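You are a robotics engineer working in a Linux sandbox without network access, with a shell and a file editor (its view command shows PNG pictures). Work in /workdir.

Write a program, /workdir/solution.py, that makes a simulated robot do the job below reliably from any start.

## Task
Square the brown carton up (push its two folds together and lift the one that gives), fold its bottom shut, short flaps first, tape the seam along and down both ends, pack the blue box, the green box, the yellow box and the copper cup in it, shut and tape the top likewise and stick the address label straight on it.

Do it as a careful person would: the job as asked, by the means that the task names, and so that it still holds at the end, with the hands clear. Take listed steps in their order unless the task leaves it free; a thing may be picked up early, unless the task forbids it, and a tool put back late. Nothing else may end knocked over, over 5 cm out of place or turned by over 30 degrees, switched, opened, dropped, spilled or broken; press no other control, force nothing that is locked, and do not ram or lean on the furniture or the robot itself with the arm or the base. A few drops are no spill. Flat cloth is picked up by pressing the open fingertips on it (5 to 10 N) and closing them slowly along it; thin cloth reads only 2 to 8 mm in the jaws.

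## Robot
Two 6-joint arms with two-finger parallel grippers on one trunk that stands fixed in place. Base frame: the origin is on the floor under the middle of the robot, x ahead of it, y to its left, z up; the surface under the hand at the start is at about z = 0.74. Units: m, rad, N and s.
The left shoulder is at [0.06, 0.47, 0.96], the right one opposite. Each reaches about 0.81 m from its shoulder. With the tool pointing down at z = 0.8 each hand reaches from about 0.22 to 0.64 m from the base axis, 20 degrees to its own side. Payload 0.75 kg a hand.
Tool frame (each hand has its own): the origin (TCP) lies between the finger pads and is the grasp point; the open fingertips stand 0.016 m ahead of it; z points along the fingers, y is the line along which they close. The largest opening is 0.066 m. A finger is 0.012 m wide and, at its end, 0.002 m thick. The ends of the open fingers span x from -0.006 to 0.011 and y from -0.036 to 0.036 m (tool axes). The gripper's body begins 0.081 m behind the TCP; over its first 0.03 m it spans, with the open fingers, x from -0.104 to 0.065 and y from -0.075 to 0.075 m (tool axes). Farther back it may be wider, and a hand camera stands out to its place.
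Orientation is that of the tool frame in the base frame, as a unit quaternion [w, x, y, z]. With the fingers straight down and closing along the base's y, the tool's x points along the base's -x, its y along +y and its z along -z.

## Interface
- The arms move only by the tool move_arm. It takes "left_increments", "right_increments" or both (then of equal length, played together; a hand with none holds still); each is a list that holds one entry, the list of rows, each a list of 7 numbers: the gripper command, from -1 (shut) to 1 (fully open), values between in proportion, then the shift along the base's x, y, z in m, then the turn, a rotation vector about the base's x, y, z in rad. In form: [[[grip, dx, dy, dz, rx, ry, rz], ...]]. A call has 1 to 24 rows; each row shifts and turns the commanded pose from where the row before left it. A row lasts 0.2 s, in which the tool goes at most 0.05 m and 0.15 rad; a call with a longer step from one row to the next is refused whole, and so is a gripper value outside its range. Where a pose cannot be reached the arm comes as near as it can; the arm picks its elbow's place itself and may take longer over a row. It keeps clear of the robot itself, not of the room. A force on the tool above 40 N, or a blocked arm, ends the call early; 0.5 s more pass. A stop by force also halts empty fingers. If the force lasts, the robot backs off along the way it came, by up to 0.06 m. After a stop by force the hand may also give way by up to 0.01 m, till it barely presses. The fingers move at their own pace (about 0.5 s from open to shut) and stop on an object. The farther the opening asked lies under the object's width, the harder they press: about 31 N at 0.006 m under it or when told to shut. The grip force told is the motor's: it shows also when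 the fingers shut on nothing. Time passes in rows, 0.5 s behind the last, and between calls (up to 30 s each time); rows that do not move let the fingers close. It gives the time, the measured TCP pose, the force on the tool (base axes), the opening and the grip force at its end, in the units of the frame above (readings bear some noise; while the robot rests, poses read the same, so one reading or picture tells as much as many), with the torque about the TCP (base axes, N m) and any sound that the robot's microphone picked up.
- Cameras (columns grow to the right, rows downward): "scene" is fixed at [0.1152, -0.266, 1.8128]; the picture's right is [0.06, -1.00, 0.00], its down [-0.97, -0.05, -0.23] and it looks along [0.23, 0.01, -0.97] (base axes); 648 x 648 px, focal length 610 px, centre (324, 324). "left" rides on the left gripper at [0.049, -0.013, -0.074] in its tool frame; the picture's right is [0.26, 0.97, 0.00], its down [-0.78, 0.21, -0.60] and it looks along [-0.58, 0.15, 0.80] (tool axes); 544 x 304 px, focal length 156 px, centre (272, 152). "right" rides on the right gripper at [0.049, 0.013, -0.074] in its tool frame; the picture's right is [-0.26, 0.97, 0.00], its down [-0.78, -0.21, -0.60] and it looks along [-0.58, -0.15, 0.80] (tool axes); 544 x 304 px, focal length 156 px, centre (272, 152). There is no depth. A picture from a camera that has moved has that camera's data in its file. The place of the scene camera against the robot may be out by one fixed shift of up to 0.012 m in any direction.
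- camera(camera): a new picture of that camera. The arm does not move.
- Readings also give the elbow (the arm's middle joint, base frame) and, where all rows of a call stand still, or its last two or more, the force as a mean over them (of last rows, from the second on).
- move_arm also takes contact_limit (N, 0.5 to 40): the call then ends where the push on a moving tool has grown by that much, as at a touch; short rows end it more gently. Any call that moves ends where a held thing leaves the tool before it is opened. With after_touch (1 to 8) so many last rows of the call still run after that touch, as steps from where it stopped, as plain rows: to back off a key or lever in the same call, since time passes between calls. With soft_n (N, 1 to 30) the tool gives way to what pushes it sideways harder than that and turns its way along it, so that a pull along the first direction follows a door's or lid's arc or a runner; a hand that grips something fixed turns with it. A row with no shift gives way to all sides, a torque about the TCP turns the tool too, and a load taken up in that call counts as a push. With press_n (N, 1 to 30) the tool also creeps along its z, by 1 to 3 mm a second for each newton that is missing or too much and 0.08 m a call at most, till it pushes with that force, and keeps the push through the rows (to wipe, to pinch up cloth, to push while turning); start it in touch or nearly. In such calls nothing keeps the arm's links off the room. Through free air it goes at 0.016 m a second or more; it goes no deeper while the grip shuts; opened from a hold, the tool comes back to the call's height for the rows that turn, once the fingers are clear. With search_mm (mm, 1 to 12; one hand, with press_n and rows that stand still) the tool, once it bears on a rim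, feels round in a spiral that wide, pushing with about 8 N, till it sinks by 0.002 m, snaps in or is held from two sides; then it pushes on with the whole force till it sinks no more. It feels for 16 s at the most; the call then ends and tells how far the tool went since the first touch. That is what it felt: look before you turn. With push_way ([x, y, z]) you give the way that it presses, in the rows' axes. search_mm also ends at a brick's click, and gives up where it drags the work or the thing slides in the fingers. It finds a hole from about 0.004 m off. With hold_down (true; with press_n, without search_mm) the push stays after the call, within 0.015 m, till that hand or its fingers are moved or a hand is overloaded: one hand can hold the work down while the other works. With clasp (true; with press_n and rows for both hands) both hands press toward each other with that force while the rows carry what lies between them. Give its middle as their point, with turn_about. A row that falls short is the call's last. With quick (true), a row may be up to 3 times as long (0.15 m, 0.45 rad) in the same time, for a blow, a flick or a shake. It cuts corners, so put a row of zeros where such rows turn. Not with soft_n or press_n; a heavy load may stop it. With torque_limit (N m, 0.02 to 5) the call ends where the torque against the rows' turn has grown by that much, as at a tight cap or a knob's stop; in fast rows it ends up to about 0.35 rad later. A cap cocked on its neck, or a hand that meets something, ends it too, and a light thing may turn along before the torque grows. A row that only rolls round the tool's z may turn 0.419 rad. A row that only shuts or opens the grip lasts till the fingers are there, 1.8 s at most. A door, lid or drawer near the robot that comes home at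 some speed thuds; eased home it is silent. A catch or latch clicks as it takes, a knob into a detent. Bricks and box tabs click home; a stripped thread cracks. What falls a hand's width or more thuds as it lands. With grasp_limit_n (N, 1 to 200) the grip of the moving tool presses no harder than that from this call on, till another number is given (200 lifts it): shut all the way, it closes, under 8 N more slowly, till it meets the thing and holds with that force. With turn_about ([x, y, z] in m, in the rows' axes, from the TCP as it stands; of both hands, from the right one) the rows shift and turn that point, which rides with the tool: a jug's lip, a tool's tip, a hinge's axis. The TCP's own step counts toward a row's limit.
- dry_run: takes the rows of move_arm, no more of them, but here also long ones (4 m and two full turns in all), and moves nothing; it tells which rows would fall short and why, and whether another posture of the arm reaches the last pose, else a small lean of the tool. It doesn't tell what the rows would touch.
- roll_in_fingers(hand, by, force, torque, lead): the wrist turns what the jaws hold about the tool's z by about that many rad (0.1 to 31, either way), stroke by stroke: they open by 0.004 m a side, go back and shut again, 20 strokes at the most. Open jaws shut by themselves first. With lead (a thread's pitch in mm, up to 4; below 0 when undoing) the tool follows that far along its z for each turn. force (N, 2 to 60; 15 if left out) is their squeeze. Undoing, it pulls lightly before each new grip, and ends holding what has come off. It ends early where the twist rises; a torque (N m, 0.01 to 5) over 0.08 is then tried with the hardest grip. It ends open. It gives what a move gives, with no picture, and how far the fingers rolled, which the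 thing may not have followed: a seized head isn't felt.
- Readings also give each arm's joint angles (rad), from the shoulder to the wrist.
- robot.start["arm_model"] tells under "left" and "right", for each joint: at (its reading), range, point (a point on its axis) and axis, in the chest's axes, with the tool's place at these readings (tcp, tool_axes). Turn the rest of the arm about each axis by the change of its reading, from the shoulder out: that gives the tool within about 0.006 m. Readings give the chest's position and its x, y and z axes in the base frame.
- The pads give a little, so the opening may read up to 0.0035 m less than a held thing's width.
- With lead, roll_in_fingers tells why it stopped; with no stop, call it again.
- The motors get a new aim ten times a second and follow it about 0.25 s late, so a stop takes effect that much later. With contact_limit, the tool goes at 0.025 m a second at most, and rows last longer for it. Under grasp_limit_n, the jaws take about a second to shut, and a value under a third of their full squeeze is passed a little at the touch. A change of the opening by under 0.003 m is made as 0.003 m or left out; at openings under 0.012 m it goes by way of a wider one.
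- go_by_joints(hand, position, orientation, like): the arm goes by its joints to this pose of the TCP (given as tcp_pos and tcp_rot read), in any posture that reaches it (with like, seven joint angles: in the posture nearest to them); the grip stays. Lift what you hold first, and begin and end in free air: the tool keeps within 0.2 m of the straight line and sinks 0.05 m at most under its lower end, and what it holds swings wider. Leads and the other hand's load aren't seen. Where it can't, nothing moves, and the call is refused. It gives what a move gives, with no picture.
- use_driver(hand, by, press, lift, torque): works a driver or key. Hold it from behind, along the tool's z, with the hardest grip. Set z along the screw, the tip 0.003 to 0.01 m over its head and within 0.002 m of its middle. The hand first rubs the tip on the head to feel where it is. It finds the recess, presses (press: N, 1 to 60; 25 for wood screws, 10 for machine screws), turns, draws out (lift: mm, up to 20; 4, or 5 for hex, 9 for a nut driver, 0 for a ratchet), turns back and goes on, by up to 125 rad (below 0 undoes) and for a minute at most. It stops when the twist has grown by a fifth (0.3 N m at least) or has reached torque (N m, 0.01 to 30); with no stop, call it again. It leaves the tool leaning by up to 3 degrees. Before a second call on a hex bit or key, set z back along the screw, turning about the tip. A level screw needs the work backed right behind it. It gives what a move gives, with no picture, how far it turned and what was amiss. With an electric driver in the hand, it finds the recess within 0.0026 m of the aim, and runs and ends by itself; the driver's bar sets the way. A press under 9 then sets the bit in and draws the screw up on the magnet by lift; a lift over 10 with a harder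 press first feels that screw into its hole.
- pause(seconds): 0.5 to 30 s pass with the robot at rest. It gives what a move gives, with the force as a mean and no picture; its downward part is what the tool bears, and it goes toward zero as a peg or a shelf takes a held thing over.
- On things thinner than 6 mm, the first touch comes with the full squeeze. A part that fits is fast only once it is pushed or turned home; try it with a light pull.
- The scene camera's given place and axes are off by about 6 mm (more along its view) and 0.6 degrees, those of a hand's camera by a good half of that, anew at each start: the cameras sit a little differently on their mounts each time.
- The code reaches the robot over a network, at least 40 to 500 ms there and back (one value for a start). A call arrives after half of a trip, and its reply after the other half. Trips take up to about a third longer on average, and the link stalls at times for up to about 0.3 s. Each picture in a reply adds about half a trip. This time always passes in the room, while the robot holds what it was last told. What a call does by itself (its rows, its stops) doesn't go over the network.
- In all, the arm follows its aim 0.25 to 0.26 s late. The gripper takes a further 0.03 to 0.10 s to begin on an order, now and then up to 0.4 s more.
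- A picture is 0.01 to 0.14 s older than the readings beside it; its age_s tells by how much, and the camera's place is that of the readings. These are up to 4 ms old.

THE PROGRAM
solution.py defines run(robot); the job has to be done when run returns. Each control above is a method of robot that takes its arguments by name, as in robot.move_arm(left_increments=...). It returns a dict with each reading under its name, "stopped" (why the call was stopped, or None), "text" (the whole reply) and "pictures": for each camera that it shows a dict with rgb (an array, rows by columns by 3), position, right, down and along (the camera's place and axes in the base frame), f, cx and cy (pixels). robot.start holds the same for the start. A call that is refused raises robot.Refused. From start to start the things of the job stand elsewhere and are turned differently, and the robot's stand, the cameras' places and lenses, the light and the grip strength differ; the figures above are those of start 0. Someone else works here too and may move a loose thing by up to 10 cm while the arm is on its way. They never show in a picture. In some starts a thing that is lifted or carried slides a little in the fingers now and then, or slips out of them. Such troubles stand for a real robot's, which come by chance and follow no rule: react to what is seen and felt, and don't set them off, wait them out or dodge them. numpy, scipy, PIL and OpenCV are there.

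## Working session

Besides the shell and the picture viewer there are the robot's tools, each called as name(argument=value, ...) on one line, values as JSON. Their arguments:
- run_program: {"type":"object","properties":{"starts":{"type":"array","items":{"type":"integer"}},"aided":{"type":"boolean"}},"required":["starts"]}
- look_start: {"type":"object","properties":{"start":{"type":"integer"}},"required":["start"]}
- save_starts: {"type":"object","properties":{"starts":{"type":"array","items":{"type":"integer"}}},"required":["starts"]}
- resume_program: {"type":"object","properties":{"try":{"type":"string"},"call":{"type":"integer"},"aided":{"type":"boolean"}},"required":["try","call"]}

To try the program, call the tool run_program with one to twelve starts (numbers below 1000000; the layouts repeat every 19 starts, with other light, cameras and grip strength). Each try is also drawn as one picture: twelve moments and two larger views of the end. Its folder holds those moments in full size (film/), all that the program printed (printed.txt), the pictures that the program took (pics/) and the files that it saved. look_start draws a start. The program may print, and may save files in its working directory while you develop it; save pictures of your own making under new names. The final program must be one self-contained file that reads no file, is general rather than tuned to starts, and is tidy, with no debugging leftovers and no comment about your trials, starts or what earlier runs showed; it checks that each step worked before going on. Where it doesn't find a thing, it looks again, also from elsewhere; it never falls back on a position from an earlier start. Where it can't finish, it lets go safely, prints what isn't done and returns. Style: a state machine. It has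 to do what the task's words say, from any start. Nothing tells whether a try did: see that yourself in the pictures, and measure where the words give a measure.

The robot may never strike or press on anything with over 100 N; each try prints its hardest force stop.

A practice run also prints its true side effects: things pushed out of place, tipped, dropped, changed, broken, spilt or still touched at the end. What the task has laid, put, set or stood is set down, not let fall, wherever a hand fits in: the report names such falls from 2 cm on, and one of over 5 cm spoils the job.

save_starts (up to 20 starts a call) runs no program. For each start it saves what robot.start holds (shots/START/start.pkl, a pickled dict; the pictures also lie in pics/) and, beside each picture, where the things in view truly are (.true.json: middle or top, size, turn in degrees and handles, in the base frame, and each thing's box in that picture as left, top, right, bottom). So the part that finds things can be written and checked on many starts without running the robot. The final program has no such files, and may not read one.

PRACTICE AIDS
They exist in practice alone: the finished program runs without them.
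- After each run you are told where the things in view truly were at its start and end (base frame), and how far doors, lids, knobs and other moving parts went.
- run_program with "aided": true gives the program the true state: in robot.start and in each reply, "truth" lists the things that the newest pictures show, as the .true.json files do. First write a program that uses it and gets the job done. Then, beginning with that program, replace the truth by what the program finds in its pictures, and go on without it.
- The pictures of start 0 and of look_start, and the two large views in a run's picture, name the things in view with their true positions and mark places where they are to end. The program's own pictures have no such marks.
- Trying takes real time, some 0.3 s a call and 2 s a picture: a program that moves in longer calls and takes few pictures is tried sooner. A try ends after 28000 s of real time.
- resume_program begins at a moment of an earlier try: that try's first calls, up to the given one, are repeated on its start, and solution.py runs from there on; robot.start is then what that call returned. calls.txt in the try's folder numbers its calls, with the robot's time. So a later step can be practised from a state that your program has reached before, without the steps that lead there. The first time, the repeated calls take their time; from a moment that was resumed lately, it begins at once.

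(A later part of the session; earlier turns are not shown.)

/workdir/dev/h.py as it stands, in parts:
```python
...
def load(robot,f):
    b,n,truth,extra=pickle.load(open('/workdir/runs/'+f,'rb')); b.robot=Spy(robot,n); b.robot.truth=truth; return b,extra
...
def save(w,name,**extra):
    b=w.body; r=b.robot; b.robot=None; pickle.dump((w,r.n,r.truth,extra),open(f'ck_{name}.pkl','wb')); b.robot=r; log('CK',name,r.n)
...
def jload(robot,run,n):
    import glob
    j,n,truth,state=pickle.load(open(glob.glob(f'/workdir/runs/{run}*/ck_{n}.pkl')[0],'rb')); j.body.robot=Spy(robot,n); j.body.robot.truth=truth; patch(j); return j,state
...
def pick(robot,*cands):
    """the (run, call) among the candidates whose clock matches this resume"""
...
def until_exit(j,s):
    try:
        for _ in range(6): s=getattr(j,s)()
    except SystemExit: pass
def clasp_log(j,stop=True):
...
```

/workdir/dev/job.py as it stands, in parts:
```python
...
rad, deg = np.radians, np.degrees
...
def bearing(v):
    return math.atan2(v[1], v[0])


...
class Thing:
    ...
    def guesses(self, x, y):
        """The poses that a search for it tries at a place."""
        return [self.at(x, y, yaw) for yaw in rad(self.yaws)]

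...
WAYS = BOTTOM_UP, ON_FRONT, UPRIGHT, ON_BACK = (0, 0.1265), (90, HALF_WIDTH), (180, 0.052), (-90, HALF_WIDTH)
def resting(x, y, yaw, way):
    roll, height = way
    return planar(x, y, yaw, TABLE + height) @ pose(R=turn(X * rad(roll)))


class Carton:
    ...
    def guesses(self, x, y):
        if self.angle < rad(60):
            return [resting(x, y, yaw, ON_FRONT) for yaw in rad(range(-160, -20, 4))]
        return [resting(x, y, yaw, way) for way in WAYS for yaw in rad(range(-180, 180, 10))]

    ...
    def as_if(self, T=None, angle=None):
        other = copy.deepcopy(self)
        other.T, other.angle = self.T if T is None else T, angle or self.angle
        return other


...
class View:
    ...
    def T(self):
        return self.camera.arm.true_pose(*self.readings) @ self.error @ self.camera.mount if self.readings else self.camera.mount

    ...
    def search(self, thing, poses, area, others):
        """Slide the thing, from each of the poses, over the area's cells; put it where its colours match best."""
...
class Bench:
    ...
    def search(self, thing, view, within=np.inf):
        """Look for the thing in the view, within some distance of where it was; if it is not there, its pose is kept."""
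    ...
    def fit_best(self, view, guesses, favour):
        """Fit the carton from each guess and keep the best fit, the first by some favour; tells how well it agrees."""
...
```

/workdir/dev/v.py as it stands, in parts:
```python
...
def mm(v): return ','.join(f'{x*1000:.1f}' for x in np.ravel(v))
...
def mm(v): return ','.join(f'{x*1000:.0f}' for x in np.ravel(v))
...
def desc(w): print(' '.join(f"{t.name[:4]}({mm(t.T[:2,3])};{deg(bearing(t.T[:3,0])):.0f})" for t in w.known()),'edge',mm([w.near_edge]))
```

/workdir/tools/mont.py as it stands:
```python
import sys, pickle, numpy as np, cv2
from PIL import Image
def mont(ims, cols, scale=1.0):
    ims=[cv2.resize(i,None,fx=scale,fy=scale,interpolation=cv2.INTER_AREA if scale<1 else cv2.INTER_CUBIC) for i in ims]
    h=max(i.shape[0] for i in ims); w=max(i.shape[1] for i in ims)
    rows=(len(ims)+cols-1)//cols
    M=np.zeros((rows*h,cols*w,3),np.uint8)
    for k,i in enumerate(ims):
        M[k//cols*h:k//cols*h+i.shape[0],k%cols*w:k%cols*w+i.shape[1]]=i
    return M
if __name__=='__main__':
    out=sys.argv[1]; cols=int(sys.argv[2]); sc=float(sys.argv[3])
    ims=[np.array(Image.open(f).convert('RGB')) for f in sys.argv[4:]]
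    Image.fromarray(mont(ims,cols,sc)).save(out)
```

```bash
cd /workdir && cat runs/139_start63/log.txt | cut -c1-200; cd runs/139_start63; python3 ../../tools/mont.py ../../view/a.png 2 1.0 p_l1.png p_r1.png p_l5.png p_r5.png
```

```text
near l 247,-134,859 F9 r 433,-284,860 F2 walls 276,-112,866 444,-260,866 front 307,-242,866 90
squeezed l 247,-140,854 F17 r 433,-283,864 F17 walls 279,-114,867 446,-262,868 front 309,-243,867 90
hop l 250,-135,866 F14 r 432,-282,870 F17 walls 278,-112,871 447,-259,871 front 309,-241,875 93
0 l 250,-134,870 F8 r 432,-282,869 F17 walls 279,-111,872 446,-260,871 front 309,-241,876 94
1 l 253,-131,871 F9 r 434,-278,871 F25 walls 281,-108,873 448,-256,874 front 311,-238,878 94
2 l 254,-128,874 F6 r 434,-277,875 F20 walls 280,-107,876 448,-255,877 front 311,-237,883 95
3 l 255,-126,875 F6 r 434,-276,878 F18 walls 282,-104,877 449,-254,879 front 312,-234,886 96
4 l 256,-125,879 F8 r 437,-273,883 F18 walls 278,-108,866 445,-257,866 front 308,-238,866 90
5 l 259,-122,880 F9 r 438,-272,883 F19 walls 278,-108,866 445,-258,867 front 308,-238,867 90
0.008 l 259,-121,887 F11 r 439,-271,891 F22 walls 278,-108,866 445,-257,868 front 308,-238,867 90
0.016 l 257,-123,900 F20 r 437,-271,901 F17 walls 280,-105,874 442,-259,866 front 306,-235,870 90
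```

View /workdir/view/a.png

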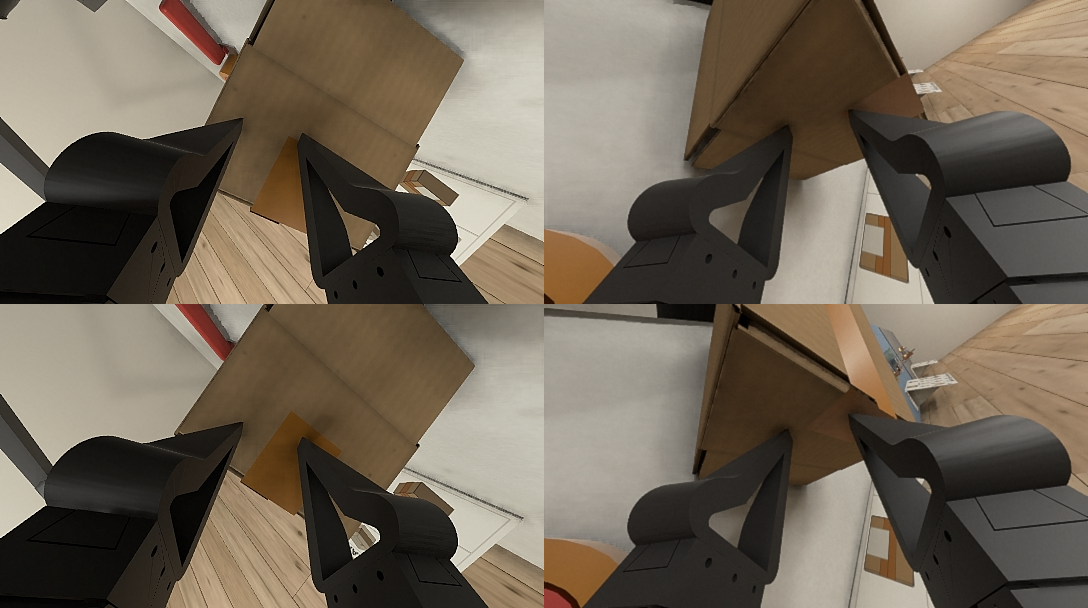

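```bash
cd /workdir && cat > solution.py <<'EOF'
import sys; sys.path.insert(0,'/workdir/dev')
from h import *
def run(robot):
    j,s=jload(robot,*pick(robot,('134_start63',572),('134_start65',649)))
    J.CLASP_FORCE=15
    clasp_log(j); until_exit(j,s)
EOF
```

```text
(no output)
```

resume_program(try="134_start63", call=572, aided=true)

```text
start 63: the program ran to its end; ended at 1008 s after 39 calls; force stops 0; side effects: none; picture: runs/140_start63/film.png
truly, at the start (base frame, m): brown carton middle [0.404, -0.076, 0.742], turned -85.0 degrees; blue box middle [0.508, 0.161, 0.756], turned -2.0 degrees; brown carton inside top [0.359, -0.08, 0.818], turned -85.0 degrees; green box middle [0.279, 0.096, 0.754], turned -139.0 degrees; yellow box middle [0.394, 0.172, 0.752], turned 152.0 degrees; copper cup middle [0.222, 0.193, 0.761], turned -90.0 degrees; address label middle [0.4, 0.306, 0.815], turned -93.0 degrees; brown carton left bottom flap middle [0.316, -0.048, 0.748], turned to 0.0 degrees (shut 90.0, open 0.0); brown carton front bottom flap middle [0.315, -0.084, 0.742], turned to 0.0 degrees (shut 90.0, open 0.0); brown carton left wall middle [0.401, -0.041, 0.748], turned to 2.0 degrees (shut 90.0, open 0.0); brown carton back bottom flap middle [0.328, -0.233, 0.751], turned to 0.0 degrees (shut 90.0, open 0.0); brown carton back wall middle [0.416, -0.225, 0.751], turned to 178.0 degrees (shut 90.0, open 0.0); brown carton left top flap middle [0.486, -0.034, 0.748], turned to 0.0 degrees (shut 90.0, open 0.0); brown carton front top flap middle [0.492, -0.069, 0.742], turned to 0.0 degrees (shut 90.0, open 0.0); label feeder middle [0.426, 0.305, 0.777], turned -93.0 degrees; brown carton back top flap middle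 [0.505, -0.218, 0.751], turned to 0.0 degrees (shut 90.0, open 0.0)
truly, at the end (base frame, m): brown carton middle [0.308, -0.237, 0.866], turned -42.0 degrees; blue box middle [0.508, 0.161, 0.756], turned -2.0 degrees; brown carton inside top [0.359, -0.181, 0.911], turned -42.0 degrees; green box middle [0.556, 0.274, 0.754], turned 180.0 degrees; yellow box middle [0.291, 0.277, 0.752], turned 0.0 degrees; copper cup middle [0.222, 0.193, 0.761], turned -90.0 degrees; address label middle [0.4, 0.306, 0.815], turned -93.0 degrees; brown carton left wall middle [0.279, -0.107, 0.866], turned to 87.4 degrees (shut 90.0, open 0.0); brown carton right wall middle [0.445, -0.258, 0.866], turned to 87.4 degrees (shut 90.0, open 0.0); brown carton left bottom flap middle [0.306, -0.134, 0.913], turned to 89.8 degrees (shut 90.0, open 0.0); brown carton right bottom flap middle [0.417, -0.231, 0.913], turned to 89.8 degrees (shut 90.0, open 0.0); brown carton left top flap middle [0.279, -0.107, 0.782], turned to 0.0 degrees (shut 90.0, open 0.0); brown carton right top flap middle [0.444, -0.258, 0.782], turned to -0.0 degrees (shut 90.0, open 0.0); brown carton front bottom flap middle [0.333, -0.209, 0.917], turned to 90.1 degrees (shut 90.0, open 0.0); brown carton back bottom flap middle [0.39, -0.157, 0.917], turned to 90.1 degrees (shut 90.0, open 0.0); brown carton back wall middle [0.416, -0.128, 0.866], turned to 92.6 degrees (shut 90.0, open 0.0)
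truly, parts that move: brown carton left bottom flap turns from 90 (shut) to 0 (open) degrees: 0 at the start, 0 to 90 on the way, 89.8 at the end; brown carton front bottom flap turns from 90 (shut) to 0 (open) degrees: 0 at the start, 0 to 90.2 on the way, 90.1 at the end; brown carton left wall turns from 90 (shut) to 0 (open) degrees: 2 at the start, 2 to 87.5 on the way, 87.4 at the end; brown carton back bottom flap turns from 90 (shut) to 0 (open) degrees: 0 at the start, 0 to 90.3 on the way, 90.1 at the end; brown carton back wall turns from 90 (shut) to 0 (open) degrees: 178 at the start, 92.6 to 178 on the way, 92.6 at the end; brown carton left top flap turns from 90 (shut) to 0 (open) degrees: 0 at the start, 0 to 0 on the way, 0 at the end; brown carton front top flap turns from 90 (shut) to 0 (open) degrees: 0 at the start, 0 to 0.4 on the way, 0.4 at the end; brown carton back top flap turns from 90 (shut) to 0 (open) degrees: 0 at the start, 0 to 0 on the way, 0 at the end
```

```bash
cd /workdir && cat runs/140_start63/log.txt | cut -c1-200
```

```text
goal 390,-170 -65
594 7 l e5 F22/2 r e1 F26/9 gap 234 d 48 y-41/-40 t91
602 2 l e1 F11/11 r e3 F36/8 gap 234 d 46 y-42/-39 t95
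605 1 l e1 F11/11 r e3 F28/13 gap 234 d 59 y-42/-40 t90
  ! 608 move_arm stopped in row 4 (right hand): the arm was blocked (hand on something outside); the comman []
607 1 l e3 F8/6 r e2 F-0/2 gap 235 d 63 y-42/-41 t90
SETBACK a move was stopped
end 362,-182,904
```

```bash
cd /workdir; cat src/45_seeing.py | sed -n 60,210p; sed -n 138,248p src/40_things.py
```

```text
    def project(self, points):
        seen = apply(np.linalg.inv(self.T), points)
        return self.centre + self.focus * seen[..., :2] / seen[..., 2:].clip(1e-4)

    def mask(self, tint):
        tint = SHADED_YELLOW if tint is YELLOW and self.readings else tint
        return ((self.hsv >= tint.low) & (self.hsv <= tint.high)).all(-1).astype(np.float32)

    def on_table(self, image):
        """The picture laid onto the table's grid."""
        return sample(image, self.project(GRID))

    def cover(self, piece, origin, shape):
        """The cells of a grid on the table that a part hides."""
        eye, points = self.T[:3, 3], apply(piece.M, piece.hull.points)
        shadow = eye + (points - eye) * ((eye[2] - TABLE) / (eye[2] - points[:, 2:]).clip(0.01))
        outline = cv2.convexHull(np.int32(16 * (shadow - origin)[:, 1::-1] / CELL))
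        return cv2.fillConvexPoly(np.zeros(shape, np.uint8), outline, 1, shift=4) > 0

    def outline(self, parts, others):
        """Points on the outline of the parts that ought to show: their part, their place on it and the way out."""
        T, eye, found = self.T, self.T[:3, 3], []
        for i, piece in enumerate(parts):
            for a, b in rim(piece, eye):
                rays = unit(apply(piece.M, [a, b]) - eye)
                normal = unit(np.cross(*rays))
                normal *= np.sign(normal @ (eye - apply(piece.M, piece.hull.points.mean(0))))
                count = math.ceil(np.linalg.norm(rays[1] - rays[0]) * self.focus / 4 - 0.25)
                found += [(i, *local, *normal) for local in a + (b - a) * (np.arange(count)[:, None] + 0.5) / max(count, 1)]
        found = np.array(found)
        index, local, normals = found[:, 0].astype(int), found[:, 1:4], found[:, 4:]
        points = on_parts(parts, index, local)
        beside = points + normals * 2.5 * np.linalg.norm(points - eye, axis=1, keepdims=True) / self.focus
        pixels = self.project(points)
        shows = ((pixels > 3) & (pixels < np.array(self.rgb.shape[1::-1]) - 4)).all(1)
        for piece in parts + others + self.screens:
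            alike = np.array([mine.tint == piece.tint for mine in parts])[index]
            shows &= entry(piece, eye, beside) > np.where(alike, 1e9, 0.99)
        return index[shows], local[shows], pixels[shows], unit(normals[shows] @ T[:3, :2])

    def edges(self, parts, others, reach):
        """Where the outline of the parts is in fact, if within reach (px) of where it is expected."""
        index, local, pixels, normals = self.outline(parts, others)
        found, open_ = np.zeros(len(index), bool), np.ones(len(index), bool)
        offsets = np.arange(-reach - 3, reach + 3.1, 0.5)
        for tint in {parts[i].tint for i in index}:
            mine = np.array([piece.tint == tint for piece in parts])[index]
            lines = pixels[mine, None] + normals[mine, None] * offsets[:, None]
            level, inside = sample(self.rgb, lines) @ tint.mix, sample(self.mask(tint), lines) > 0.4
            shaded = sample(self.mask(DARK) if self.readings and tint not in (DARK, WHITE) else 0 * self.rgb[..., 0], lines) > 0.5
            drop = level[:, 4:-8] - level[:, 8:-4]
            fits = (inside[:, 1:-11] | inside[:, 3:-9]) & ~inside[:, 12:] & ~shaded[:, 12:] & (drop > 0.04)
            rows, best = np.arange(len(drop)), np.where(fits, drop, 0).argmax(1).clip(1, drop.shape[1] - 2)
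            before, peak, after = (drop[rows, best + step] for step in (-1, 0, 1))
            shift = offsets[6 + best] + 0.25 * ((after - before) / (2 * peak - before - after).clip(1e-6)).clip(-2, 2)
            pixels[mine] += normals[mine] * shift[:, None]
            found[mine], open_[mine] = fits[rows, best], ~shaded[:, len(offsets) // 2 + 6]
        return Edges(index[found], local[found], pixels[found], normals[found], np.count_nonzero(open_ | found))

    def misses(self, parts, edges):
        return ((self.project(on_parts(parts, edges.index, edges.local)) - edges.pixels) * edges.normals).sum(1)

    def agreement(self, thing, others):
        """The share of the thing's outline that is seen where it should be, and how many points of it ought to show."""
        parts = thing.parts()
        edges = self.edges(parts, others, 3)
        return np.count_nonzero(np.abs(self.misses(parts, edges)) < 2) / max(edges.expected, 1), edges.expected

    def search(self, thing, poses, area, others):
        """Slide the thing, from each of the poses, over the area's cells; put it where its colours match best."""
        size, best, seen = 161, (0.0, poses[0]), {}
        taken = np.any([self.cover(piece, GRID[0, 0], area.shape) for piece in others] + [np.zeros_like(area)], 0)
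        for thing.T in poses:
            parts = thing.parts()
            origin = thing.T[:3, 3] - CELL * (size // 2)
            covers = [self.cover(piece, origin, (size, size)) for piece in parts]
            score = 0
            for tint in {piece.tint for piece in parts}:
                if tint not in seen:
                    seen[tint] = self.on_table(self.mask(tint)) * ~taken
                inside = np.zeros((size, size), bool)
                for piece, cover in zip(parts, covers):
                    inside[cover] = piece.tint == tint
                around = cv2.dilate(np.uint8(inside), np.ones((9, 9))) > inside
                kernel = np.float32(inside / max(inside.sum(), 1) - around / max(around.sum(), 1))
                score = score + cv2.filter2D(seen[tint], -1, kernel, borderType=cv2.BORDER_CONSTANT)
            cell = np.unravel_index(np.argmax(score * area), area.shape)
            if score[cell] > best[0]:
                best = (score[cell], moved(thing.T, flat(GRID[cell] - thing.T[:3, 3])))
        thing.T = best[1]
        return best[0]


def on_parts(parts, index, local):
    M = np.array([piece.M for piece in parts])[index]
    return np.einsum("nij,nj->ni", M[:, :3, :3], local) + M[:, :3, 3]


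# Something that a fit may change: put(values) sets it, now holds its present values, spread tells how large they likely are.
Knob = namedtuple("Knob", "put now spread")


def number_knob(owner, name, spread, expected):
    return Knob(lambda values: setattr(owner, name, expected + values.reshape(np.shape(expected))),
                np.atleast_1d(getattr(owner, name) - expected), np.atleast_1d(spread))


def flap_knob(flaps, key, spread):
    present = flaps[key]
    return Knob(lambda values: flaps.update({key: present + values[0]}), np.zeros(1), vec(spread))


def pose_knob(owner, name, frame, spread, expected=None):
    """Shifts along and turns about the axes of the frame, away from the expected pose (or the present one)."""
    present = np.linalg.inv(frame) @ getattr(owner, name)
    start = present if expected is None else np.linalg.inv(frame) @ expected
    now = present @ np.linalg.inv(start)
    return Knob(lambda values: setattr(owner, name, frame @ pose(values[:3], turn(values[3:])) @ start),
                np.r_[now[:3, 3], turn_of(now[:3, :3])], np.array(spread))


def table_knob(thing):
    return pose_knob(thing, "T", pose(thing.T[:3, 3]), (0.04, 0.04, 0, 0, 0, 0.2))


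def adjust(views, things, knobs, others=(), reaches=(10, 5, 3)):
    """Turn the knobs till the things' outlines lie on the edges seen in the views."""
    spread = np.concatenate([knob.spread for knob in knobs])
    splits = np.cumsum([len(knob.spread) for knob in knobs])[:-1]
    free = np.diag(spread)[spread > 0]
    x = np.concatenate([knob.now for knob in knobs])[spread > 0] / spread[spread > 0]

    def misses(values, sightings):
        for knob, mine in zip(knobs, np.split(values @ free, splits)):
            knob.put(mine)
        parts = {thing: thing.parts() for thing in things}
        return np.concatenate([view.misses(parts[thing], edges) for view, thing, edges in sightings])

    for reach in reaches:
        sightings = [(view, thing, view.edges(thing.parts(), [piece for other in (*things, *others) if other is not thing
                                                              for piece in other.parts()], reach))
                     for view in views for thing in things]
        now = misses(x, sightings)
        slope = np.column_stack([(misses(x + step, sightings) - now) / 1e-3 for step in 1e-3 * np.eye(len(x))])
        change = np.zeros(len(x))
        for width in reach * vec(1, 0.7, 0.5, 0.35, 0.25, 0.25, 0.25):
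            weighted = slope.T / (1 + ((now + slope @ change) / width) ** 2) / (reach / 2) ** 2
            change = -np.linalg.solve(weighted @ slope + np.eye(len(x)), weighted @ now + x)
        x += change
        misses(x, sightings)


CARD, FLAP = 0.0034, 0.075
INNER_LENGTH, INNER_WIDTH = 0.22, 0.15
HALF_LENGTH, HALF_WIDTH, HALF_HEIGHT = INNER_LENGTH / 2 + CARD, INNER_WIDTH / 2 + CARD, 0.05
SHORT_HINGE, LONG_HINGE = vec(0.112, 0, 0.0475), vec(0, 0.0765, 0.0515)
BOTTOM, TOP = 1, -1
FLAPS = list(itertools.product((BOTTOM, TOP), (1, -1)))
FLAT, SQUARE = rad(2), rad(90)
# How the carton rests: its roll about the seam, and the height of its middle over the table.
WAYS = BOTTOM_UP, ON_FRONT, UPRIGHT, ON_BACK = (0, 0.1265), (90, HALF_WIDTH), (180, 0.052), (-90, HALF_WIDTH)


def resting(x, y, yaw, way):
    roll, height = way
    return planar(x, y, yaw, TABLE + height) @ pose(R=turn(X * rad(roll)))


class Carton:
    """Its frame has x along the seam, y from the front wall to the back wall and z towards the bottom.
    The front wall keeps its place in that frame when the angle at the corners changes."""

    name, least_match = "carton", 0.4

    def __init__(self, T=None, angle=SQUARE):
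        self.T, self.angle, self.rigid = T, angle, False
        self.short = dict.fromkeys(FLAPS, 0.0)
        self.long = dict.fromkeys(FLAPS, 0.0)

    def guesses(self, x, y):
        if self.angle < rad(60):
            return [resting(x, y, yaw, ON_FRONT) for yaw in rad(range(-160, -20, 4))]
        return [resting(x, y, yaw, way) for way in WAYS for yaw in rad(range(-180, 180, 10))]

    def twins(self):
        """The poses in which it looks just the same."""
        middle = (heading(self.angle) - Y) * INNER_WIDTH / 2
        return [self.T, self.T @ swung(pose(), middle, Z * math.pi)] if self.angle >= rad(60) else [self.T]

    @property
    def least_bend(self):
        """Of the two upper long flaps."""
        return min(self.long[self.upper_end, side] for side in (1, -1))

    @property
    def shut(self):
        return self.least_bend > rad(75)

    @property
    def way(self):
        roll = math.atan2(self.T[2, 1], self.T[2, 2])
        return min(WAYS, key=lambda way: abs(wrap(rad(way[0]) - roll)))

    @property
    def upper_end(self):
        """The end that is up or, if the carton lies, the one that is to come up."""
        return TOP if self.way == UPRIGHT or self.way != BOTTOM_UP and self.rigid else BOTTOM

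    @property
    def seam_frame(self):
        """Frame in the middle of the upper opening, with x along the seam, away from the left arm."""
        x, y, z = apply(self.T, (heading(self.angle) - Y) * INNER_WIDTH / 2 + Z * LONG_HINGE * self.upper_end)
        return planar(x, y, wrap(bearing(self.T[:3, 0]) + rad(40), math.pi) - rad(40), z)

    @property
    def top(self):
        if self.shut:
            return Z * self.upper_end * (LONG_HINGE[2] + CARD / 2)
        return apply(self.wall(True, 1), (-0.07 * math.cos(self.angle), CARD / 2, 0))

    def set_flaps(self, flaps, angle):
        for side in (1, -1):
            flaps[self.upper_end, side] = angle

    def wall(self, long, side):
        """Frame in the middle of a wall, with x along it and y out of the carton."""
        across = heading(self.angle)
        middle = (across - Y) * INNER_WIDTH / 2 + side * (across * INNER_WIDTH if long else X * INNER_LENGTH) / 2
        out = side * (Y if long else np.cross(across, Z))
        return pose(middle + out * CARD / 2, axes(Z, y=out))

    def flap(self, long, end, side):
        """Frame in the middle of a flap's hinge, with x along it and z towards its free edge."""
        angle, hinge = (self.long[end, side], LONG_HINGE) if long else (self.short[end, side], SHORT_HINGE)
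        return self.wall(long, side) @ pose(Z * hinge[2] * end, turn(X * (angle if end == BOTTOM else math.pi - angle)))

    def shape(self):
        """Walls and flaps as boxes in the carton's frame."""
        boxes = []
        for long, side in itertools.product((True, False), (1, -1)):
            half = (INNER_LENGTH if long else INNER_WIDTH) / 2
            boxes.append((self.wall(long, side), vec(half, CARD / 2, HALF_HEIGHT)))
            boxes += [(self.flap(long, end, side) @ pose(Z * FLAP / 2), vec(half - 0.002, CARD / 2, FLAP / 2)) for end in (BOTTOM, TOP)]
        return boxes

    def boxes(self):
        return placed(self.T, self.shape())

    def parts(self):
        return [part(T, half, BROWN) for T, half in self.boxes()]

    def with_flaps(self, long, near, far):
        """A copy whose upper long or short flaps stand at these angles."""
        other = self.as_if()
        (other.long if long else other.short).update({(self.upper_end, -1): near, (self.upper_end, 1): far})
        return other

    def as_if(self, T=None, angle=None):
        other = copy.deepcopy(self)
        other.T, other.angle = self.T if T is None else T, angle or self.angle
        return other
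```

```bash
cd /workdir && cat src/50_bench.py
```

```text
# ---------------------------------------------------------------- knowing the table

HOMES = [vec(swing, pitch, bend, 0, math.pi - pitch - bend, 0)
         for swing, pitch, bend in ((-0.6, -0.6, 1.9), (-0.6, -0.7, 2.25), (-1.2, -0.7, 2.25), (-1.8, -0.7, 2.25))]
JOINT_SPREAD = rad([1.5, 1, 1, 4, 2, 3])
BEFORE_LOOKING = [(pose((0.5, 0, TABLE)), (0.5, 0.8, 0.09)), (pose((0.75, -0.2, 0.87), turn(Y * 0.3)), (0.14, 0.3, 0.2))]


def choose_home(arm, eye):
    """The joint angles at which the idle arm hides the least of the table from the scene camera."""
    points = np.mgrid[0.25:0.62:0.04, -0.45:0.33:0.04, 0.75:0.91:0.15].reshape(3, -1).T
    return min(HOMES, key=lambda q: np.any([entry(part(*box), eye, points) < 1 for box in arm.boxes(q)], 0).mean().round(2))


class Bench:
    """The things on the table, and the cameras that keep track of them."""

    def __init__(self, body):
        self.body = body
        self.cameras = {arm: Camera(arm) for arm in (None, *body.arms)}
        self.carton, self.feeder, self.gun, self.leaflet = Carton(angle=FLAT), Feeder(), Gun(), Leaflet()
        self.items, self.label = make_items(), Thing("label", 2 * LABEL_HALF, WHITE)
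        self.area = self.near_edge = self.spots = None
        self.unknown = BEFORE_LOOKING
        self.eye = np.array(body.robot.start["pictures"]["scene"]["position"])
        for arm in body.arms:
            arm.home = choose_home(arm, self.eye)

    @property
    def all(self):
        return [self.carton, self.feeder, self.gun, *self.items, self.leaflet]

    def known(self, *left_out):
        return [thing for thing in self.all if thing.T is not None and thing not in left_out]

    def solids(self, *left_out):
        fixed = [ROBOT_PLATE, ROBOT_POST, *ARM_FEET, (pose(self.eye), np.full(3, 0.05)), *self.unknown]
        return Solids(fixed + [box for thing in self.known(*left_out) for box in thing.boxes()])

    def park(self, *arms):
        for arm in arms or self.body.arms:
            if not arm.parked:
                self.body.travel(arm, arm.home + arm.offsets, self.solids())

    def look(self, arm=None):
        """A view from the scene camera or from that of an arm."""
        camera = self.cameras[arm]
        picture = self.body.call("camera", camera=camera.name)["pictures"][camera.name]
        screens = [box for other in self.body.arms if other is not arm for box in other.boxes(load=NO_LOAD)]
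        return View(camera, picture, [ROBOT_PLATE] + screens)

    def agreement(self, thing, view):
        return view.agreement(thing, [piece for other in self.known(thing) for piece in other.parts()])

    def refine(self, thing, view, *knobs):
        """Fit the thing to the view; True if it is then seen where it is thought to be."""
        adjust([view], [thing], [table_knob(thing), *knobs], self.known(thing))
        share, count = self.agreement(thing, view)
        return share > 0.55 and count > 12

    def search(self, thing, view, within=np.inf):
        """Look for the thing in the view, within some distance of where it was; if it is not there, its pose is kept."""
        before = thing.T
        thing.T = pose((0.4, -0.1, TABLE)) if before is None else before
        area = self.area & (np.linalg.norm((GRID - thing.T[:3, 3])[..., :2], axis=-1) < within)
        others = self.known(thing) if thing is self.leaflet else self.known(self.carton, *self.items) if thing in self.items else []
        fixed = [piece for other in others for piece in other.parts()]
        for _ in range(2):
            match = view.search(thing, thing.guesses(*thing.T[:2, 3]), area, fixed)
        if match > thing.least_match and (thing is self.leaflet or self.refine(thing, view)):
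            return True
        thing.T = before
        return False

    def locate(self, thing, view, within=np.inf):
        """Bring the thing's pose up to date; False if the view does not show it."""
        before = thing.T
        if self.refine(thing, view):
            return True
        thing.T = before
        return self.search(thing, view, within)

    def look_closely(self, arm, thing):
        """Bring the thing's pose up to date with the camera of the hand that is over it. If that does not show it,
        the scene camera has to look again, and is then believed."""
        before = thing.T
        thing.missed = not self.locate(thing, self.look(arm), 0.13) and not thing.missed
        if thing.missed or np.linalg.norm((thing.T - before)[:3, 3]) > 0.012:
            raise Setback(f"the {thing.name} is not where it was")

    def refresh(self):
        """Get the arms out of sight and bring all that the scene camera shows up to date."""
        self.park()
        view, carton = self.look(), self.carton
        if not self.fit_carton(view):
            raise Setback("the carton is not to be seen")
        for thing in self.known(carton, self.leaflet):
            share, count = self.agreement(thing, view)
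            if share < 0.5 and count > 25:
                self.locate(thing, view)
        return view

    def glance(self):
        """Fit the carton anew while a hand is on it; it is then known to be near where it was."""
        carton, kept = self.carton, copy.deepcopy(vars(self.carton))
        if not self.refine(carton, self.look(), *self.carton_knobs()):
            vars(carton).update(kept)

    def confirm(self, thing):
        """Before a hand touches the thing: make sure that nobody has moved it."""
        share, count = self.agreement(thing, self.look())
        if share < 0.45 and count > 25:
            raise Setback(f"the {thing.name} is not where it was")

    def fit_best(self, view, guesses, favour):
        """Fit the carton from each guess and keep the best fit, the first by some favour; tells how well it agrees."""
        carton, fits = self.carton, []
        for guess in guesses:
            vars(carton).update(vars(guess))
            for _ in range(2):
                self.refine(carton, view, *self.carton_knobs())
            fits.append((self.agreement(carton, view)[0] + (0 if fits else favour), carton.as_if()))
            if fits[-1][0] > 0.9:
                break
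        share, best = max(fits, key=lambda fit: fit[0])
        vars(carton).update(vars(best))
        return share

    def fit_flaps(self):
        """Find out how far the upper long flaps are shut; False, and nothing is changed, if no angles agree with the view."""
        before, angles = self.carton.as_if(), itertools.product(rad([90, 55, 25, 0]), repeat=2)
        found = self.fit_best(self.look(), [before.with_flaps(True, *pair) for pair in angles], 0.1) > 0.65
        if not found:
            vars(self.carton).update(vars(before))
        return found

    def carton_knobs(self):
        carton = self.carton
        loose = [key for key in FLAPS if carton.angle > rad(20) and carton.long[key] != SQUARE]
        return [flap_knob(carton.long, key, 0.05) for key in loose] + [number_knob(carton, "angle", 0.2 * (not carton.rigid), carton.angle)]

    def fit_carton(self, view):
        """Fit place and, while the tube can still shear, angle of the carton: from where it was, else from anywhere,
        else with its flaps otherwise."""
        before = self.carton.as_if()

        def searched(model, angles):
            for angle in [model.angle] + list(rad([] if model.rigid else angles)):
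                guess = model.as_if(angle=angle)
                view.search(guess, guess.guesses(*guess.T[:2, 3]), self.area, [])
                yield guess.as_if(min(guess.twins(), key=lambda T: np.linalg.norm((T - before.T)[:3, :3])))

        refolded = (guess for short, long in rad([(0, 0), (90, 0), (90, 55), (90, 90)])
                    for guess in searched(before.with_flaps(False, short, short).with_flaps(True, long, long), [] if long else [70, 110]))
        found = (self.fit_best(view, itertools.chain([before.as_if()], searched(before, [90, 70, 50, 30, 15, 110, 2])), 0.1) > 0.7
                 or before.angle > rad(60) and self.fit_best(view, refolded, 0) > 0.75)
        if not found:
            vars(self.carton).update(vars(before))
        return found

    def find_table(self, view):
        """The cells that belong to the table, and where its near edge is."""
        bright = cv2.morphologyEx(np.uint8(view.on_table(view.mask(WHITE)) > 0.5), cv2.MORPH_OPEN, np.ones((5, 5)))
        self.near_edge = GRID_X[np.argmax(bright[:, (GRID_Y > -0.4) & (GRID_Y < 0.3)].mean(1) > 0.2)]
        self.area = (GRID[..., 0] > self.near_edge - 0.02) & (GRID[..., 0] < 0.75) & (GRID[..., 1] < 0.45)

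    def find_spots(self, views):
        """The spots at which an item stands safely on the table, whose left edge is found by the views' votes."""
        rows = (GRID_X > self.near_edge + 0.03) & (GRID_X < 0.6)
        bright = sum(view.on_table(view.mask(WHITE))[rows].sum(0) for view in views)
        seen = sum(view.on_table(1 - view.mask(DARK))[rows].sum(0) for view in views)
        left_edge = GRID_Y[(GRID_Y > 0.25) & (bright <= 0.45 * seen)].min(initial=GRID_Y[-1])
        spots = GRID[::6, ::6].reshape(-1, 3)
        x, y = spots[:, :2].T
        self.spots = spots[(x > self.near_edge + 0.06) & (x < 0.56) & (y > -0.16) & (y < min(left_edge - 0.055, 0.36))]

    def peek(self, arm, target, facing=Z):
        """Look at a point of a surface that faces some way with a hand's camera, from a place chosen by chance."""
        solids = self.solids()
        for _ in range(1000):
            way = heading(bearing(target - arm.shoulder) + CHANCE.uniform(-1.6, 1.6))
            R = leaning(way, CHANCE.uniform(0, 0.9)) @ turn(Z * CHANCE.uniform(-1.5, 1.5))
            sight = R @ unit(vec(-0.3, 0, 1))
            T = pose(target + sight * CHANCE.uniform(0.14, 0.26) / min(sight[2], -0.5), R)
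            seen_from = unit((T @ self.cameras[arm].mount)[:3, 3] - target) if facing is not Z else Z
            choice = seen_from @ facing > 0.45 and arm.choose(T[None, None], np.zeros(1), solids, FULL_OPENING)
            if choice and choice.score > 0.6:
                try:
                    self.body.travel(arm, choice.joints[0], solids)
                except Setback:
                    continue
                self.body.grip(arm, FULL_OPENING)
                return self.look(arm)
        raise Setback(f"the {arm.side} camera has no place to look from")

    def arm_knobs(self, arm):
        return [number_knob(arm, "offsets", JOINT_SPREAD, np.zeros(6)),
                pose_knob(arm, "base", arm.read_base, [0.004] * 3 + [0.003, 0.003, 0], arm.read_base)]

    def camera_knob(self, arm):
        camera = self.cameras[arm]
        if arm is None:
            return pose_knob(camera, "mount", camera.given, [0.01] * 3 + [0.01] * 3, camera.given)
        return pose_knob(camera, "mount", pose(FINGERTIP), [0.0002] * 3 + [0.005] * 3)

    def survey(self):
        """Find all things, and learn from many views of them how arms and cameras differ from their readings."""
        body = self.body
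        self.park()
        scene = self.look()
        self.find_table(scene)
        for thing in self.all:
            self.search(thing, scene)
        if self.carton.T is None:
            raise Setback("the carton is not to be seen")
        self.unknown = BEFORE_LOOKING[:1 if self.leaflet.T is not None else 2]
        left_fold, right_fold = apply(self.carton.T, [(-0.11, -HALF_WIDTH, 0), (0.26, -HALF_WIDTH, 0)])
        targets = {body.right: [(left_fold + right_fold) / 2] * 7 + [right_fold - Y * 0.08] * 3,
                   body.left: [left_fold] * 7 + [left_fold + Y * 0.18] * 3}
        views = [scene]
        for arm, points in targets.items():
            mine = []
            for point in points:
                mine.append(self.peek(arm, point))
                if len(mine) <= 3:
                    adjust(mine[-1:], [Fingers(arm)], [pose_knob(self.cameras[arm], "mount", pose(), [0.003] * 3 + [0] * 3)])
            self.park(arm)
            adjust(mine, [self.carton], self.arm_knobs(arm), reaches=(40, 25, 15, 8))
            views += mine
        if self.agreement(self.carton, self.look())[0] < 0.55:
            raise Setback("the carton was moved")
        self.calibrate(views, (8, 5))
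        for thing in self.all:
            if thing.T is None and not any(self.search(thing, view) for view in views[::-1]) and thing is not self.leaflet:
                raise Setback(f"the {thing.name} is not to be seen")
        self.calibrate(views, (5, 3, 3))
        if np.median([self.agreement(self.carton, view)[0] for view in views]) < 0.7:
            raise Setback("the cameras do not agree")
        self.search(self.leaflet, scene)
        self.find_table(scene)
        self.find_spots([view for view in views if view.camera.arm is not body.right])
        self.unknown = []
        body.rebase(*body.arms)

    def calibrate(self, views, reaches):
        things = self.known(self.leaflet)
        knobs = [knob for arm in self.body.arms for knob in self.arm_knobs(arm)]
        adjust(views, things, knobs + [self.camera_knob(arm) for arm in self.cameras] + [table_knob(thing) for thing in things],
               reaches=reaches)
```

```bash
cd /workdir && cat dev/v.py | tail -30; cat > /tmp/h1.py <<'EOF'
from v import *
for run,n in (('134_start61',907),('134_start63',628),('134_start65',740)):
    j,_,truth,views=pickle.load(open(f'runs/{run}/ck_sb{n}.pkl','rb'))
    w=j.bench; view=views[-1][0]; c=w.carton
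    print(run,'model',desc(c),'rigid',c.rigid,'truth',[(k[13:],mm(t['centre']),t.get('yaw'),t.get('tilt')) for k,t in truth.items() if k=='brown carton' or 'wall' in k])
    print('   flaps',{k:round(deg(v)) for k,v in c.long.items()},{k:round(deg(v)) for k,v in c.short.items()})
    g=c.as_if(); s=view.search(g,g.guesses(*g.T[:2,3]),w.area,[]); print('   search',round(s,2),desc(g))
    print('   best',w.fit_best(view,[g],0),desc(c))
    Image.fromarray(np.uint8(view.rgb*255 if view.rgb.max()<2 else view.rgb)).crop((100,100,648,500)).save(f'view/h{n}.png')
EOF
tools/py /tmp/h1.py; python3 tools/mont.py view/a.png 3 0.8 view/h907.png view/h628.png view/h740.png
```

```text
        V.append(View(cams[d['cam']],d['P'],[ROBOT_PLATE]+[b for s,a in arms.items() if s!=d['cam'] for b in a.boxes()]))
    return arms,cams,V
def terr(t,Tt):
    n={'carton':'brown carton','tape gun':'red tape gun'}.get(t.name,t.name)
    if n not in Tt: return '-'
    off=90 if 'feeder' in n else 0
    return f"{t.name[:4]}({mm(t.T[:2,3]-Tt[n]['centre'][:2])};{deg(wrap(bearing(t.T[:3,0])-rad(Tt[n]['yaw']+off),math.pi)):.1f})"
def true_things(Tt):
    c=Tt['brown carton']; P={n:vec(*t['centre']) for n,t in Tt.items() if 'centre' in t}
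    y0=rad(c['yaw']); C=Carton(angle=FLAT); C.T=resting(*c["centre"][:2],y0,ON_FRONT)
    nm={'brown carton':C.wall(True,-1),'brown carton back wall':C.wall(True,1),'brown carton left wall':C.wall(False,-1),'brown carton right wall':C.wall(False,1)}
    for w,l,s in(('front',1,-1),('back',1,1),('left',0,-1),('right',0,1)):
        for e,en in((BOTTOM,'bottom'),(TOP,'top')): nm[f'brown carton {w} {en} flap']=C.flap(bool(l),e,s)@pose(Z*FLAP/2)
    A=np.array([(C.T@T)[:3,3] for n,T in nm.items() if n in P]); B=np.array([P[n] for n in nm if n in P])
    a,b=A-A.mean(0),B-B.mean(0); th=math.atan2(np.cross(a,b)[:,2].sum(),(a*b)[:,:2].sum())
    C.T=moved(swung(C.T,A.mean(0),Z*th),flat(B.mean(0)-A.mean(0))); C.res=apply(np.linalg.inv(C.T),B)-np.array([T[:3,3] for n,T in nm.items() if n in P])
    items=make_items()
    for i in items: i.T=i.at(*Tt[i.name]['centre'][:2],rad(Tt[i.name]['yaw']))
    F=Feeder(); t=Tt['label feeder']; F.T=F.at(*t['centre'][:2],rad(t['yaw']-90))
    G=Gun(); t=Tt['red tape gun']; G.T=G.at(*t['centre'][:2],rad(t['yaw']))
    return C,items,F,G
def mm(v): return ','.join(f'{x*1000:.0f}' for x in np.ravel(v))
def why(arm,path,solids,opening=None,load=NO_LOAD,fl=False):
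    q,sp=arm.inverse(np.array(path),fl); q=np.unwrap(q,axis=0); g=arm.clearance(q,solids,opening,load)
    print(' spare',mm(sp),'\n gap',mm(g)); [print(f' q{i+1}',','.join(f'{v:.0f}' for v in deg(q[:,i]))) for i in(3,4,5)]
def off(run,n):
    import glob,pickle
    return pickle.load(open(glob.glob(f'/workdir/runs/{run}*/ck_{n}.pkl')[0],'rb'))[0]
def vj(s,k): return pickle.load(open(f'/tmp/vj_{s}_{k}.pkl','rb'))
def desc(w): print(' '.join(f"{t.name[:4]}({mm(t.T[:2,3])};{deg(bearing(t.T[:3,0])):.0f})" for t in w.known()),'edge',mm([w.near_edge]))Traceback (most recent call last):
  File "/tmp/h1.py", line 5, in <module>
    print(run,'model',desc(c),'rigid',c.rigid,'truth',[(k[13:],mm(t['centre']),t.get('yaw'),t.get('tilt')) for k,t in truth.items() if k=='brown carton' or 'wall' in k])
                      ~~~~^^^
  File "/workdir/dev/v.py", line 47, in desc
    def desc(w): print(' '.join(f"{t.name[:4]}({mm(t.T[:2,3])};{deg(bearing(t.T[:3,0])):.0f})" for t in w.known()),'edge',mm([w.near_edge]))
                                                                                                        ^^^^^^^
AttributeError: 'Carton' object has no attribute 'known'
Traceback (most recent call last):
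  File "/workdir/tools/mont.py", line 13, in <module>
    ims=[np.array(Image.open(f).convert('RGB')) for f in sys.argv[4:]]
                  ~~~~~~~~~~^^^
FileNotFoundError: [Errno 2] No such file or directory: 'view/h907.png'
```

View /workdir/view/a.png

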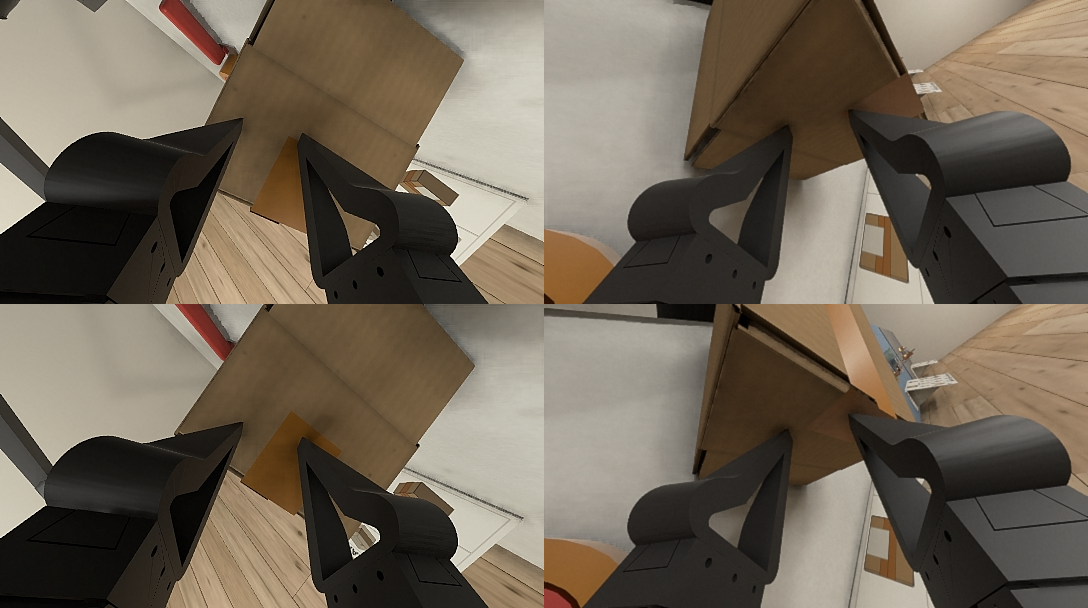

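```bash
cd /workdir && cat >> dev/v.py <<'EOF'
def cd(c): return f"({mm(c.T[:2,3])};{deg(bearing(c.T[:3,0])):.0f};way{c.way[0]};a{deg(c.angle):.0f})"
def sb(run,n):
    import glob,pickle
    return pickle.load(open(glob.glob(f'/workdir/runs/{run}*/ck_sb{n}.pkl')[0],'rb'))
def ctruth(truth): return [(k[13:],mm(t['centre']),t.get('yaw'),t.get('tilt')) for k,t in truth.items() if k=='brown carton' or 'wall' in k]
EOF
cat > /tmp/h1.py <<'EOF'
from v import *
for run,n in (('134_start61',907),('134_start63',628),('134_start65',740)):
    j,_,truth,views=sb(run,n)
    w=j.bench; view=views[-1][0]; c=w.carton
    print(run,'model',cd(c),'rigid',c.rigid,'truth',ctruth(truth))
    print('   flaps',[round(deg(v)) for k,v in c.long.items()],[round(deg(v)) for k,v in c.short.items()])
    for way in WAYS:
        g=c.as_if(); k=c.as_if(); s=view.search(g,[resting(*g.T[:2,3],y,way) for y in rad(range(-180,180,10))],w.area,[]); a=cd(g)
        print('   search',round(s,2),a,'fit %.2f'%w.fit_best(view,[g],0),cd(c)); vars(c).update(vars(k))
    Image.fromarray(np.uint8(view.rgb*255 if view.rgb.max()<2 else view.rgb)).crop((100,100,648,500)).save(f'view/h{n}.png')
EOF
tools/py /tmp/h1.py; python3 tools/mont.py view/a.png 3 0.7 view/h907.png view/h628.png view/h740.png
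```

```text
134_start61 model (373,-214;-39;way0;a88) rigid True truth [('', '335,-200,866', -63.0, 90), ('left wall', '354,-67,866', None, None), ('right wall', '455,-267,866', None, None), ('back wall', '474,-135,866', None, None)]
   flaps [90, 90, 0, 6] [90, 90, 0, 0]
   search 0.87 (404,-162;120;way0;a88) fit 0.93 (400,-167;117;way0;a88)
   search 0.89 (444,-146;120;way90;a88) fit 0.48 (432,-157;118;way90;a88)
   search 0.87 (404,-162;120;way180;a88) fit 0.82 (401,-170;117;way180;a88)
   search 0.9 (440,-142;-60;way-90;a88) fit 0.50 (429,-149;-63;way-90;a88)
134_start63 model (359,-182;-41;way0;a87) rigid True truth [('', '303,-208,866', -65.0, 90), ('left wall', '328,-77,866', None, None), ('right wall', '421,-280,866', None, None), ('back wall', '445,-149,866', None, None)]
   flaps [90, 90, 0, 2] [90, 90, 0, 0]
   search 0.87 (380,-182;120;way0;a87) fit 0.85 (378,-180;115;way0;a87)
   search 0.87 (344,-190;-70;way90;a87) fit 0.47 (352,-188;-65;way90;a87)
   search 0.87 (380,-182;110;way180;a87) fit 0.68 (377,-184;115;way180;a87)
   search 0.87 (348,-198;110;way-90;a87) fit 0.48 (355,-195;115;way-90;a87)
134_start65 model (430,-170;-55;way-90;a87) rigid True truth [('left wall', '511,12,832', None, None), ('back wall', '524,-112,775', None, None), ('right wall', '622,-182,832', None, None), ('', '609,-57,890', -60.0, 139)]
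   flaps [90, 90, -1, 5] [90, 90, 0, 0]
   search 0.59 (520,-114;-60;way0;a87) fit 0.30 (521,-115;-61;way0;a87)
   search 0.62 (524,-50;-150;way90;a87) fit 0.46 (528,-46;-149;way90;a87)
   search 0.59 (528,-114;-60;way180;a87) fit 0.58 (528,-113;-61;way180;a87)
   search 0.61 (516,-54;30;way-90;a87) fit 0.46 (521,-50;31;way-90;a87)
```

```bash
cd /workdir && grep -n "def seam_is_taped" -A12 src/65_taping.py; grep -n "^def slide" -B22 -A22 src/55_items.py | cut -d- -f2- ; grep -n "SETB\|setback\|pack" runs/134_start64/log.txt | tail -8 | cut -c1-220; grep -n "SETB\|setback\|pack" runs/134_start73/log.txt | tail -8 | cut -c1-220; ls runs/134_start64 runs/134_start73 | grep sb
```

```text
169:def seam_is_taped(view, carton):
170-    return carton.shut and tape_shows(view, carton, np.linspace((-0.104, 0, 0), (0.104, 0, 0), 27)).mean() > 0.9
171-
172-
173-def tab_length(bench, arm):
174-    """How far the tape reaches down the end wall that is on the side of this arm."""
175-    frame, end = bench.carton.seam_frame, X * arm.sign
176-    view = bench.peek(arm, apply(frame, end * HALF_LENGTH - Z * 0.03), frame[:3, :3] @ end)
177-    bench.park(arm)
178-    depths = np.arange(0.008, 0.06, 0.002)
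179-    shows = tape_shows(view, bench.carton, end * HALF_LENGTH - depths[:, None] * Z)
180-    return depths[0] + 0.002 * np.count_nonzero(np.cumsum(~shows) < 3)
181-
        deliver(bench, arm, choice)


def transfer(bench, item, goals):
    """Carry the item to one of the goals, or else nearer to where both arms can get at it; False if it cannot be moved."""
    def from_handover(T):
        return np.linalg.norm(flat(T[:3, 3] - HANDOVER))

    nearer = (T for T in free_places(bench, item, HANDOVER) if from_handover(T) < from_handover(item.T) - 0.03)
    plan = plan_transfer(bench, item, goals) or plan_transfer(bench, item, nearer)
    if plan:
        arm, grip, choice = plan
        take(bench, arm, item, grip, choice.joints[0, 4] < 0)
        deliver(bench, arm, choice)
    return bool(plan)


def store_one(bench, items, zone):
    """Move one of the items to the side, out of the zone; False if none of them can be moved."""
    return any(transfer(bench, item, free_places(bench, item, STORE, zone)) for item in sorted(items, key=lambda item: -item.T[1, 3]))


159:def slide_path(thing, goal):
    return [thing.T, *between(thing.T, goal, steps(thing.T, goal, 0.03, 0.15))]


163:def slide(bench, arm, thing, goal, opening=FULL_OPENING):
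    """Press the open fingertips on the thing's upper side and draw it to the goal; False if the arm cannot."""
    body, paths, costs = bench.body, [], []
    for azimuth, tilt in itertools.product(rad(np.arange(0, 360, 15)), rad([0, 20, 40, 55])):
        R = leaning(heading(azimuth), tilt)
        grip = np.linalg.inv(thing.T) @ tips_at(apply(thing.T, thing.top) + Z * 0.006 * math.sin(tilt), R)
        if thing is bench.carton or abs(grip[1, 1]) * opening / 2 < thing.half[1] - 0.007:
            path = [T @ grip for T in slide_path(thing, goal)]
            paths.append([moved(path[0], Z * 0.05), *path, moved(path[-1], Z * 0.05)])
            costs.append(0.3 * tilt)
    choice = arm.choose(paths, np.array(costs), bench.solids(thing), opening) if paths else None
    if choice is None:
        return False
    bench.park(body.other(arm))
    body.reach(arm, choice, opening, bench.solids())
    bench.confirm(thing)
    body.go({arm: moved(choice.poses[1], Z * 0.003)}, pace=0.01, fix=2, within=0.0015)
    body.press(arm, -Z, 9, choice.poses[2:-1], pace=0.008)
    for _ in range(2):
        body.press(arm, -Z, 9, [choice.poses[-2]], wait=1, pace=0.008)
    thing.T = goal
    body.go({arm: moved(arm.aim, Z * (choice.poses[-1] - arm.aim)[2, 3])}, fix=1, within=0.005)
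    return True
12:  SETBACK 209 a move was stopped ['square', 'g', 'raise_walls', 'go']
36:  SETBACK 421 a move was stopped ['square', 'g', 'raise_walls', 'go']
102:905 pack
106:  SETBACK 948 a move was stopped ['pack', 'bring', 'lay_on_side', 'g', 'clasp_and_lead', 'go']
107:956 pack
109:  SETBACK 964 there is no room to turn the carton over ['pack', 'bring', 'lay_on_side']
110:965 END pack cart(-0,-4;-0) labe(2,-4;0) tape(-4,-6;-0) gree(5,-4;-1) yell(3,-2;-0) blue(5,-4;0) copp(3,-4;26) leaf(1,-12;-3)
79:  SETBACK 712 a move was stopped ['pack', 'bring', 'lay_on_side', 'g', 'clasp_and_lead', 'go']
80:721 pack
83:  SETBACK 740 the flap is not between the fingers ['pack', 'bring', 'g', 'pinch_and_lead']
84:745 pack
87:  SETBACK 760 the flap is not between the fingers ['pack', 'bring', 'g', 'pinch_and_lead']
88:766 pack
91:  SETBACK 779 the flap is not between the fingers ['pack', 'bring', 'g', 'pinch_and_lead']
92:780 END pack cart(-36,-44;-7) labe(1,-2;-0) tape(-4,-4;-1) gree(2,-1;-1) yell(-7,-2;-2) blue(3,-2;-1) copp(4,-3;41) leaf(-1,-9;-1)
ck_sb209.pkl
ck_sb421.pkl
ck_sb948.pkl
ck_sb964.pkl
p_sb209.pkl
p_sb209.png
p_sb421.pkl
p_sb421.png
p_sb948.pkl
p_sb948.png
p_sb964.pkl
p_sb964.png
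ck_sb712.pkl
ck_sb740.pkl
ck_sb760.pkl
ck_sb779.pkl
p_sb712.pkl
p_sb712.png
p_sb740.pkl
p_sb740.png
p_sb760.pkl
p_sb760.png
p_sb779.pkl
p_sb779.png
```

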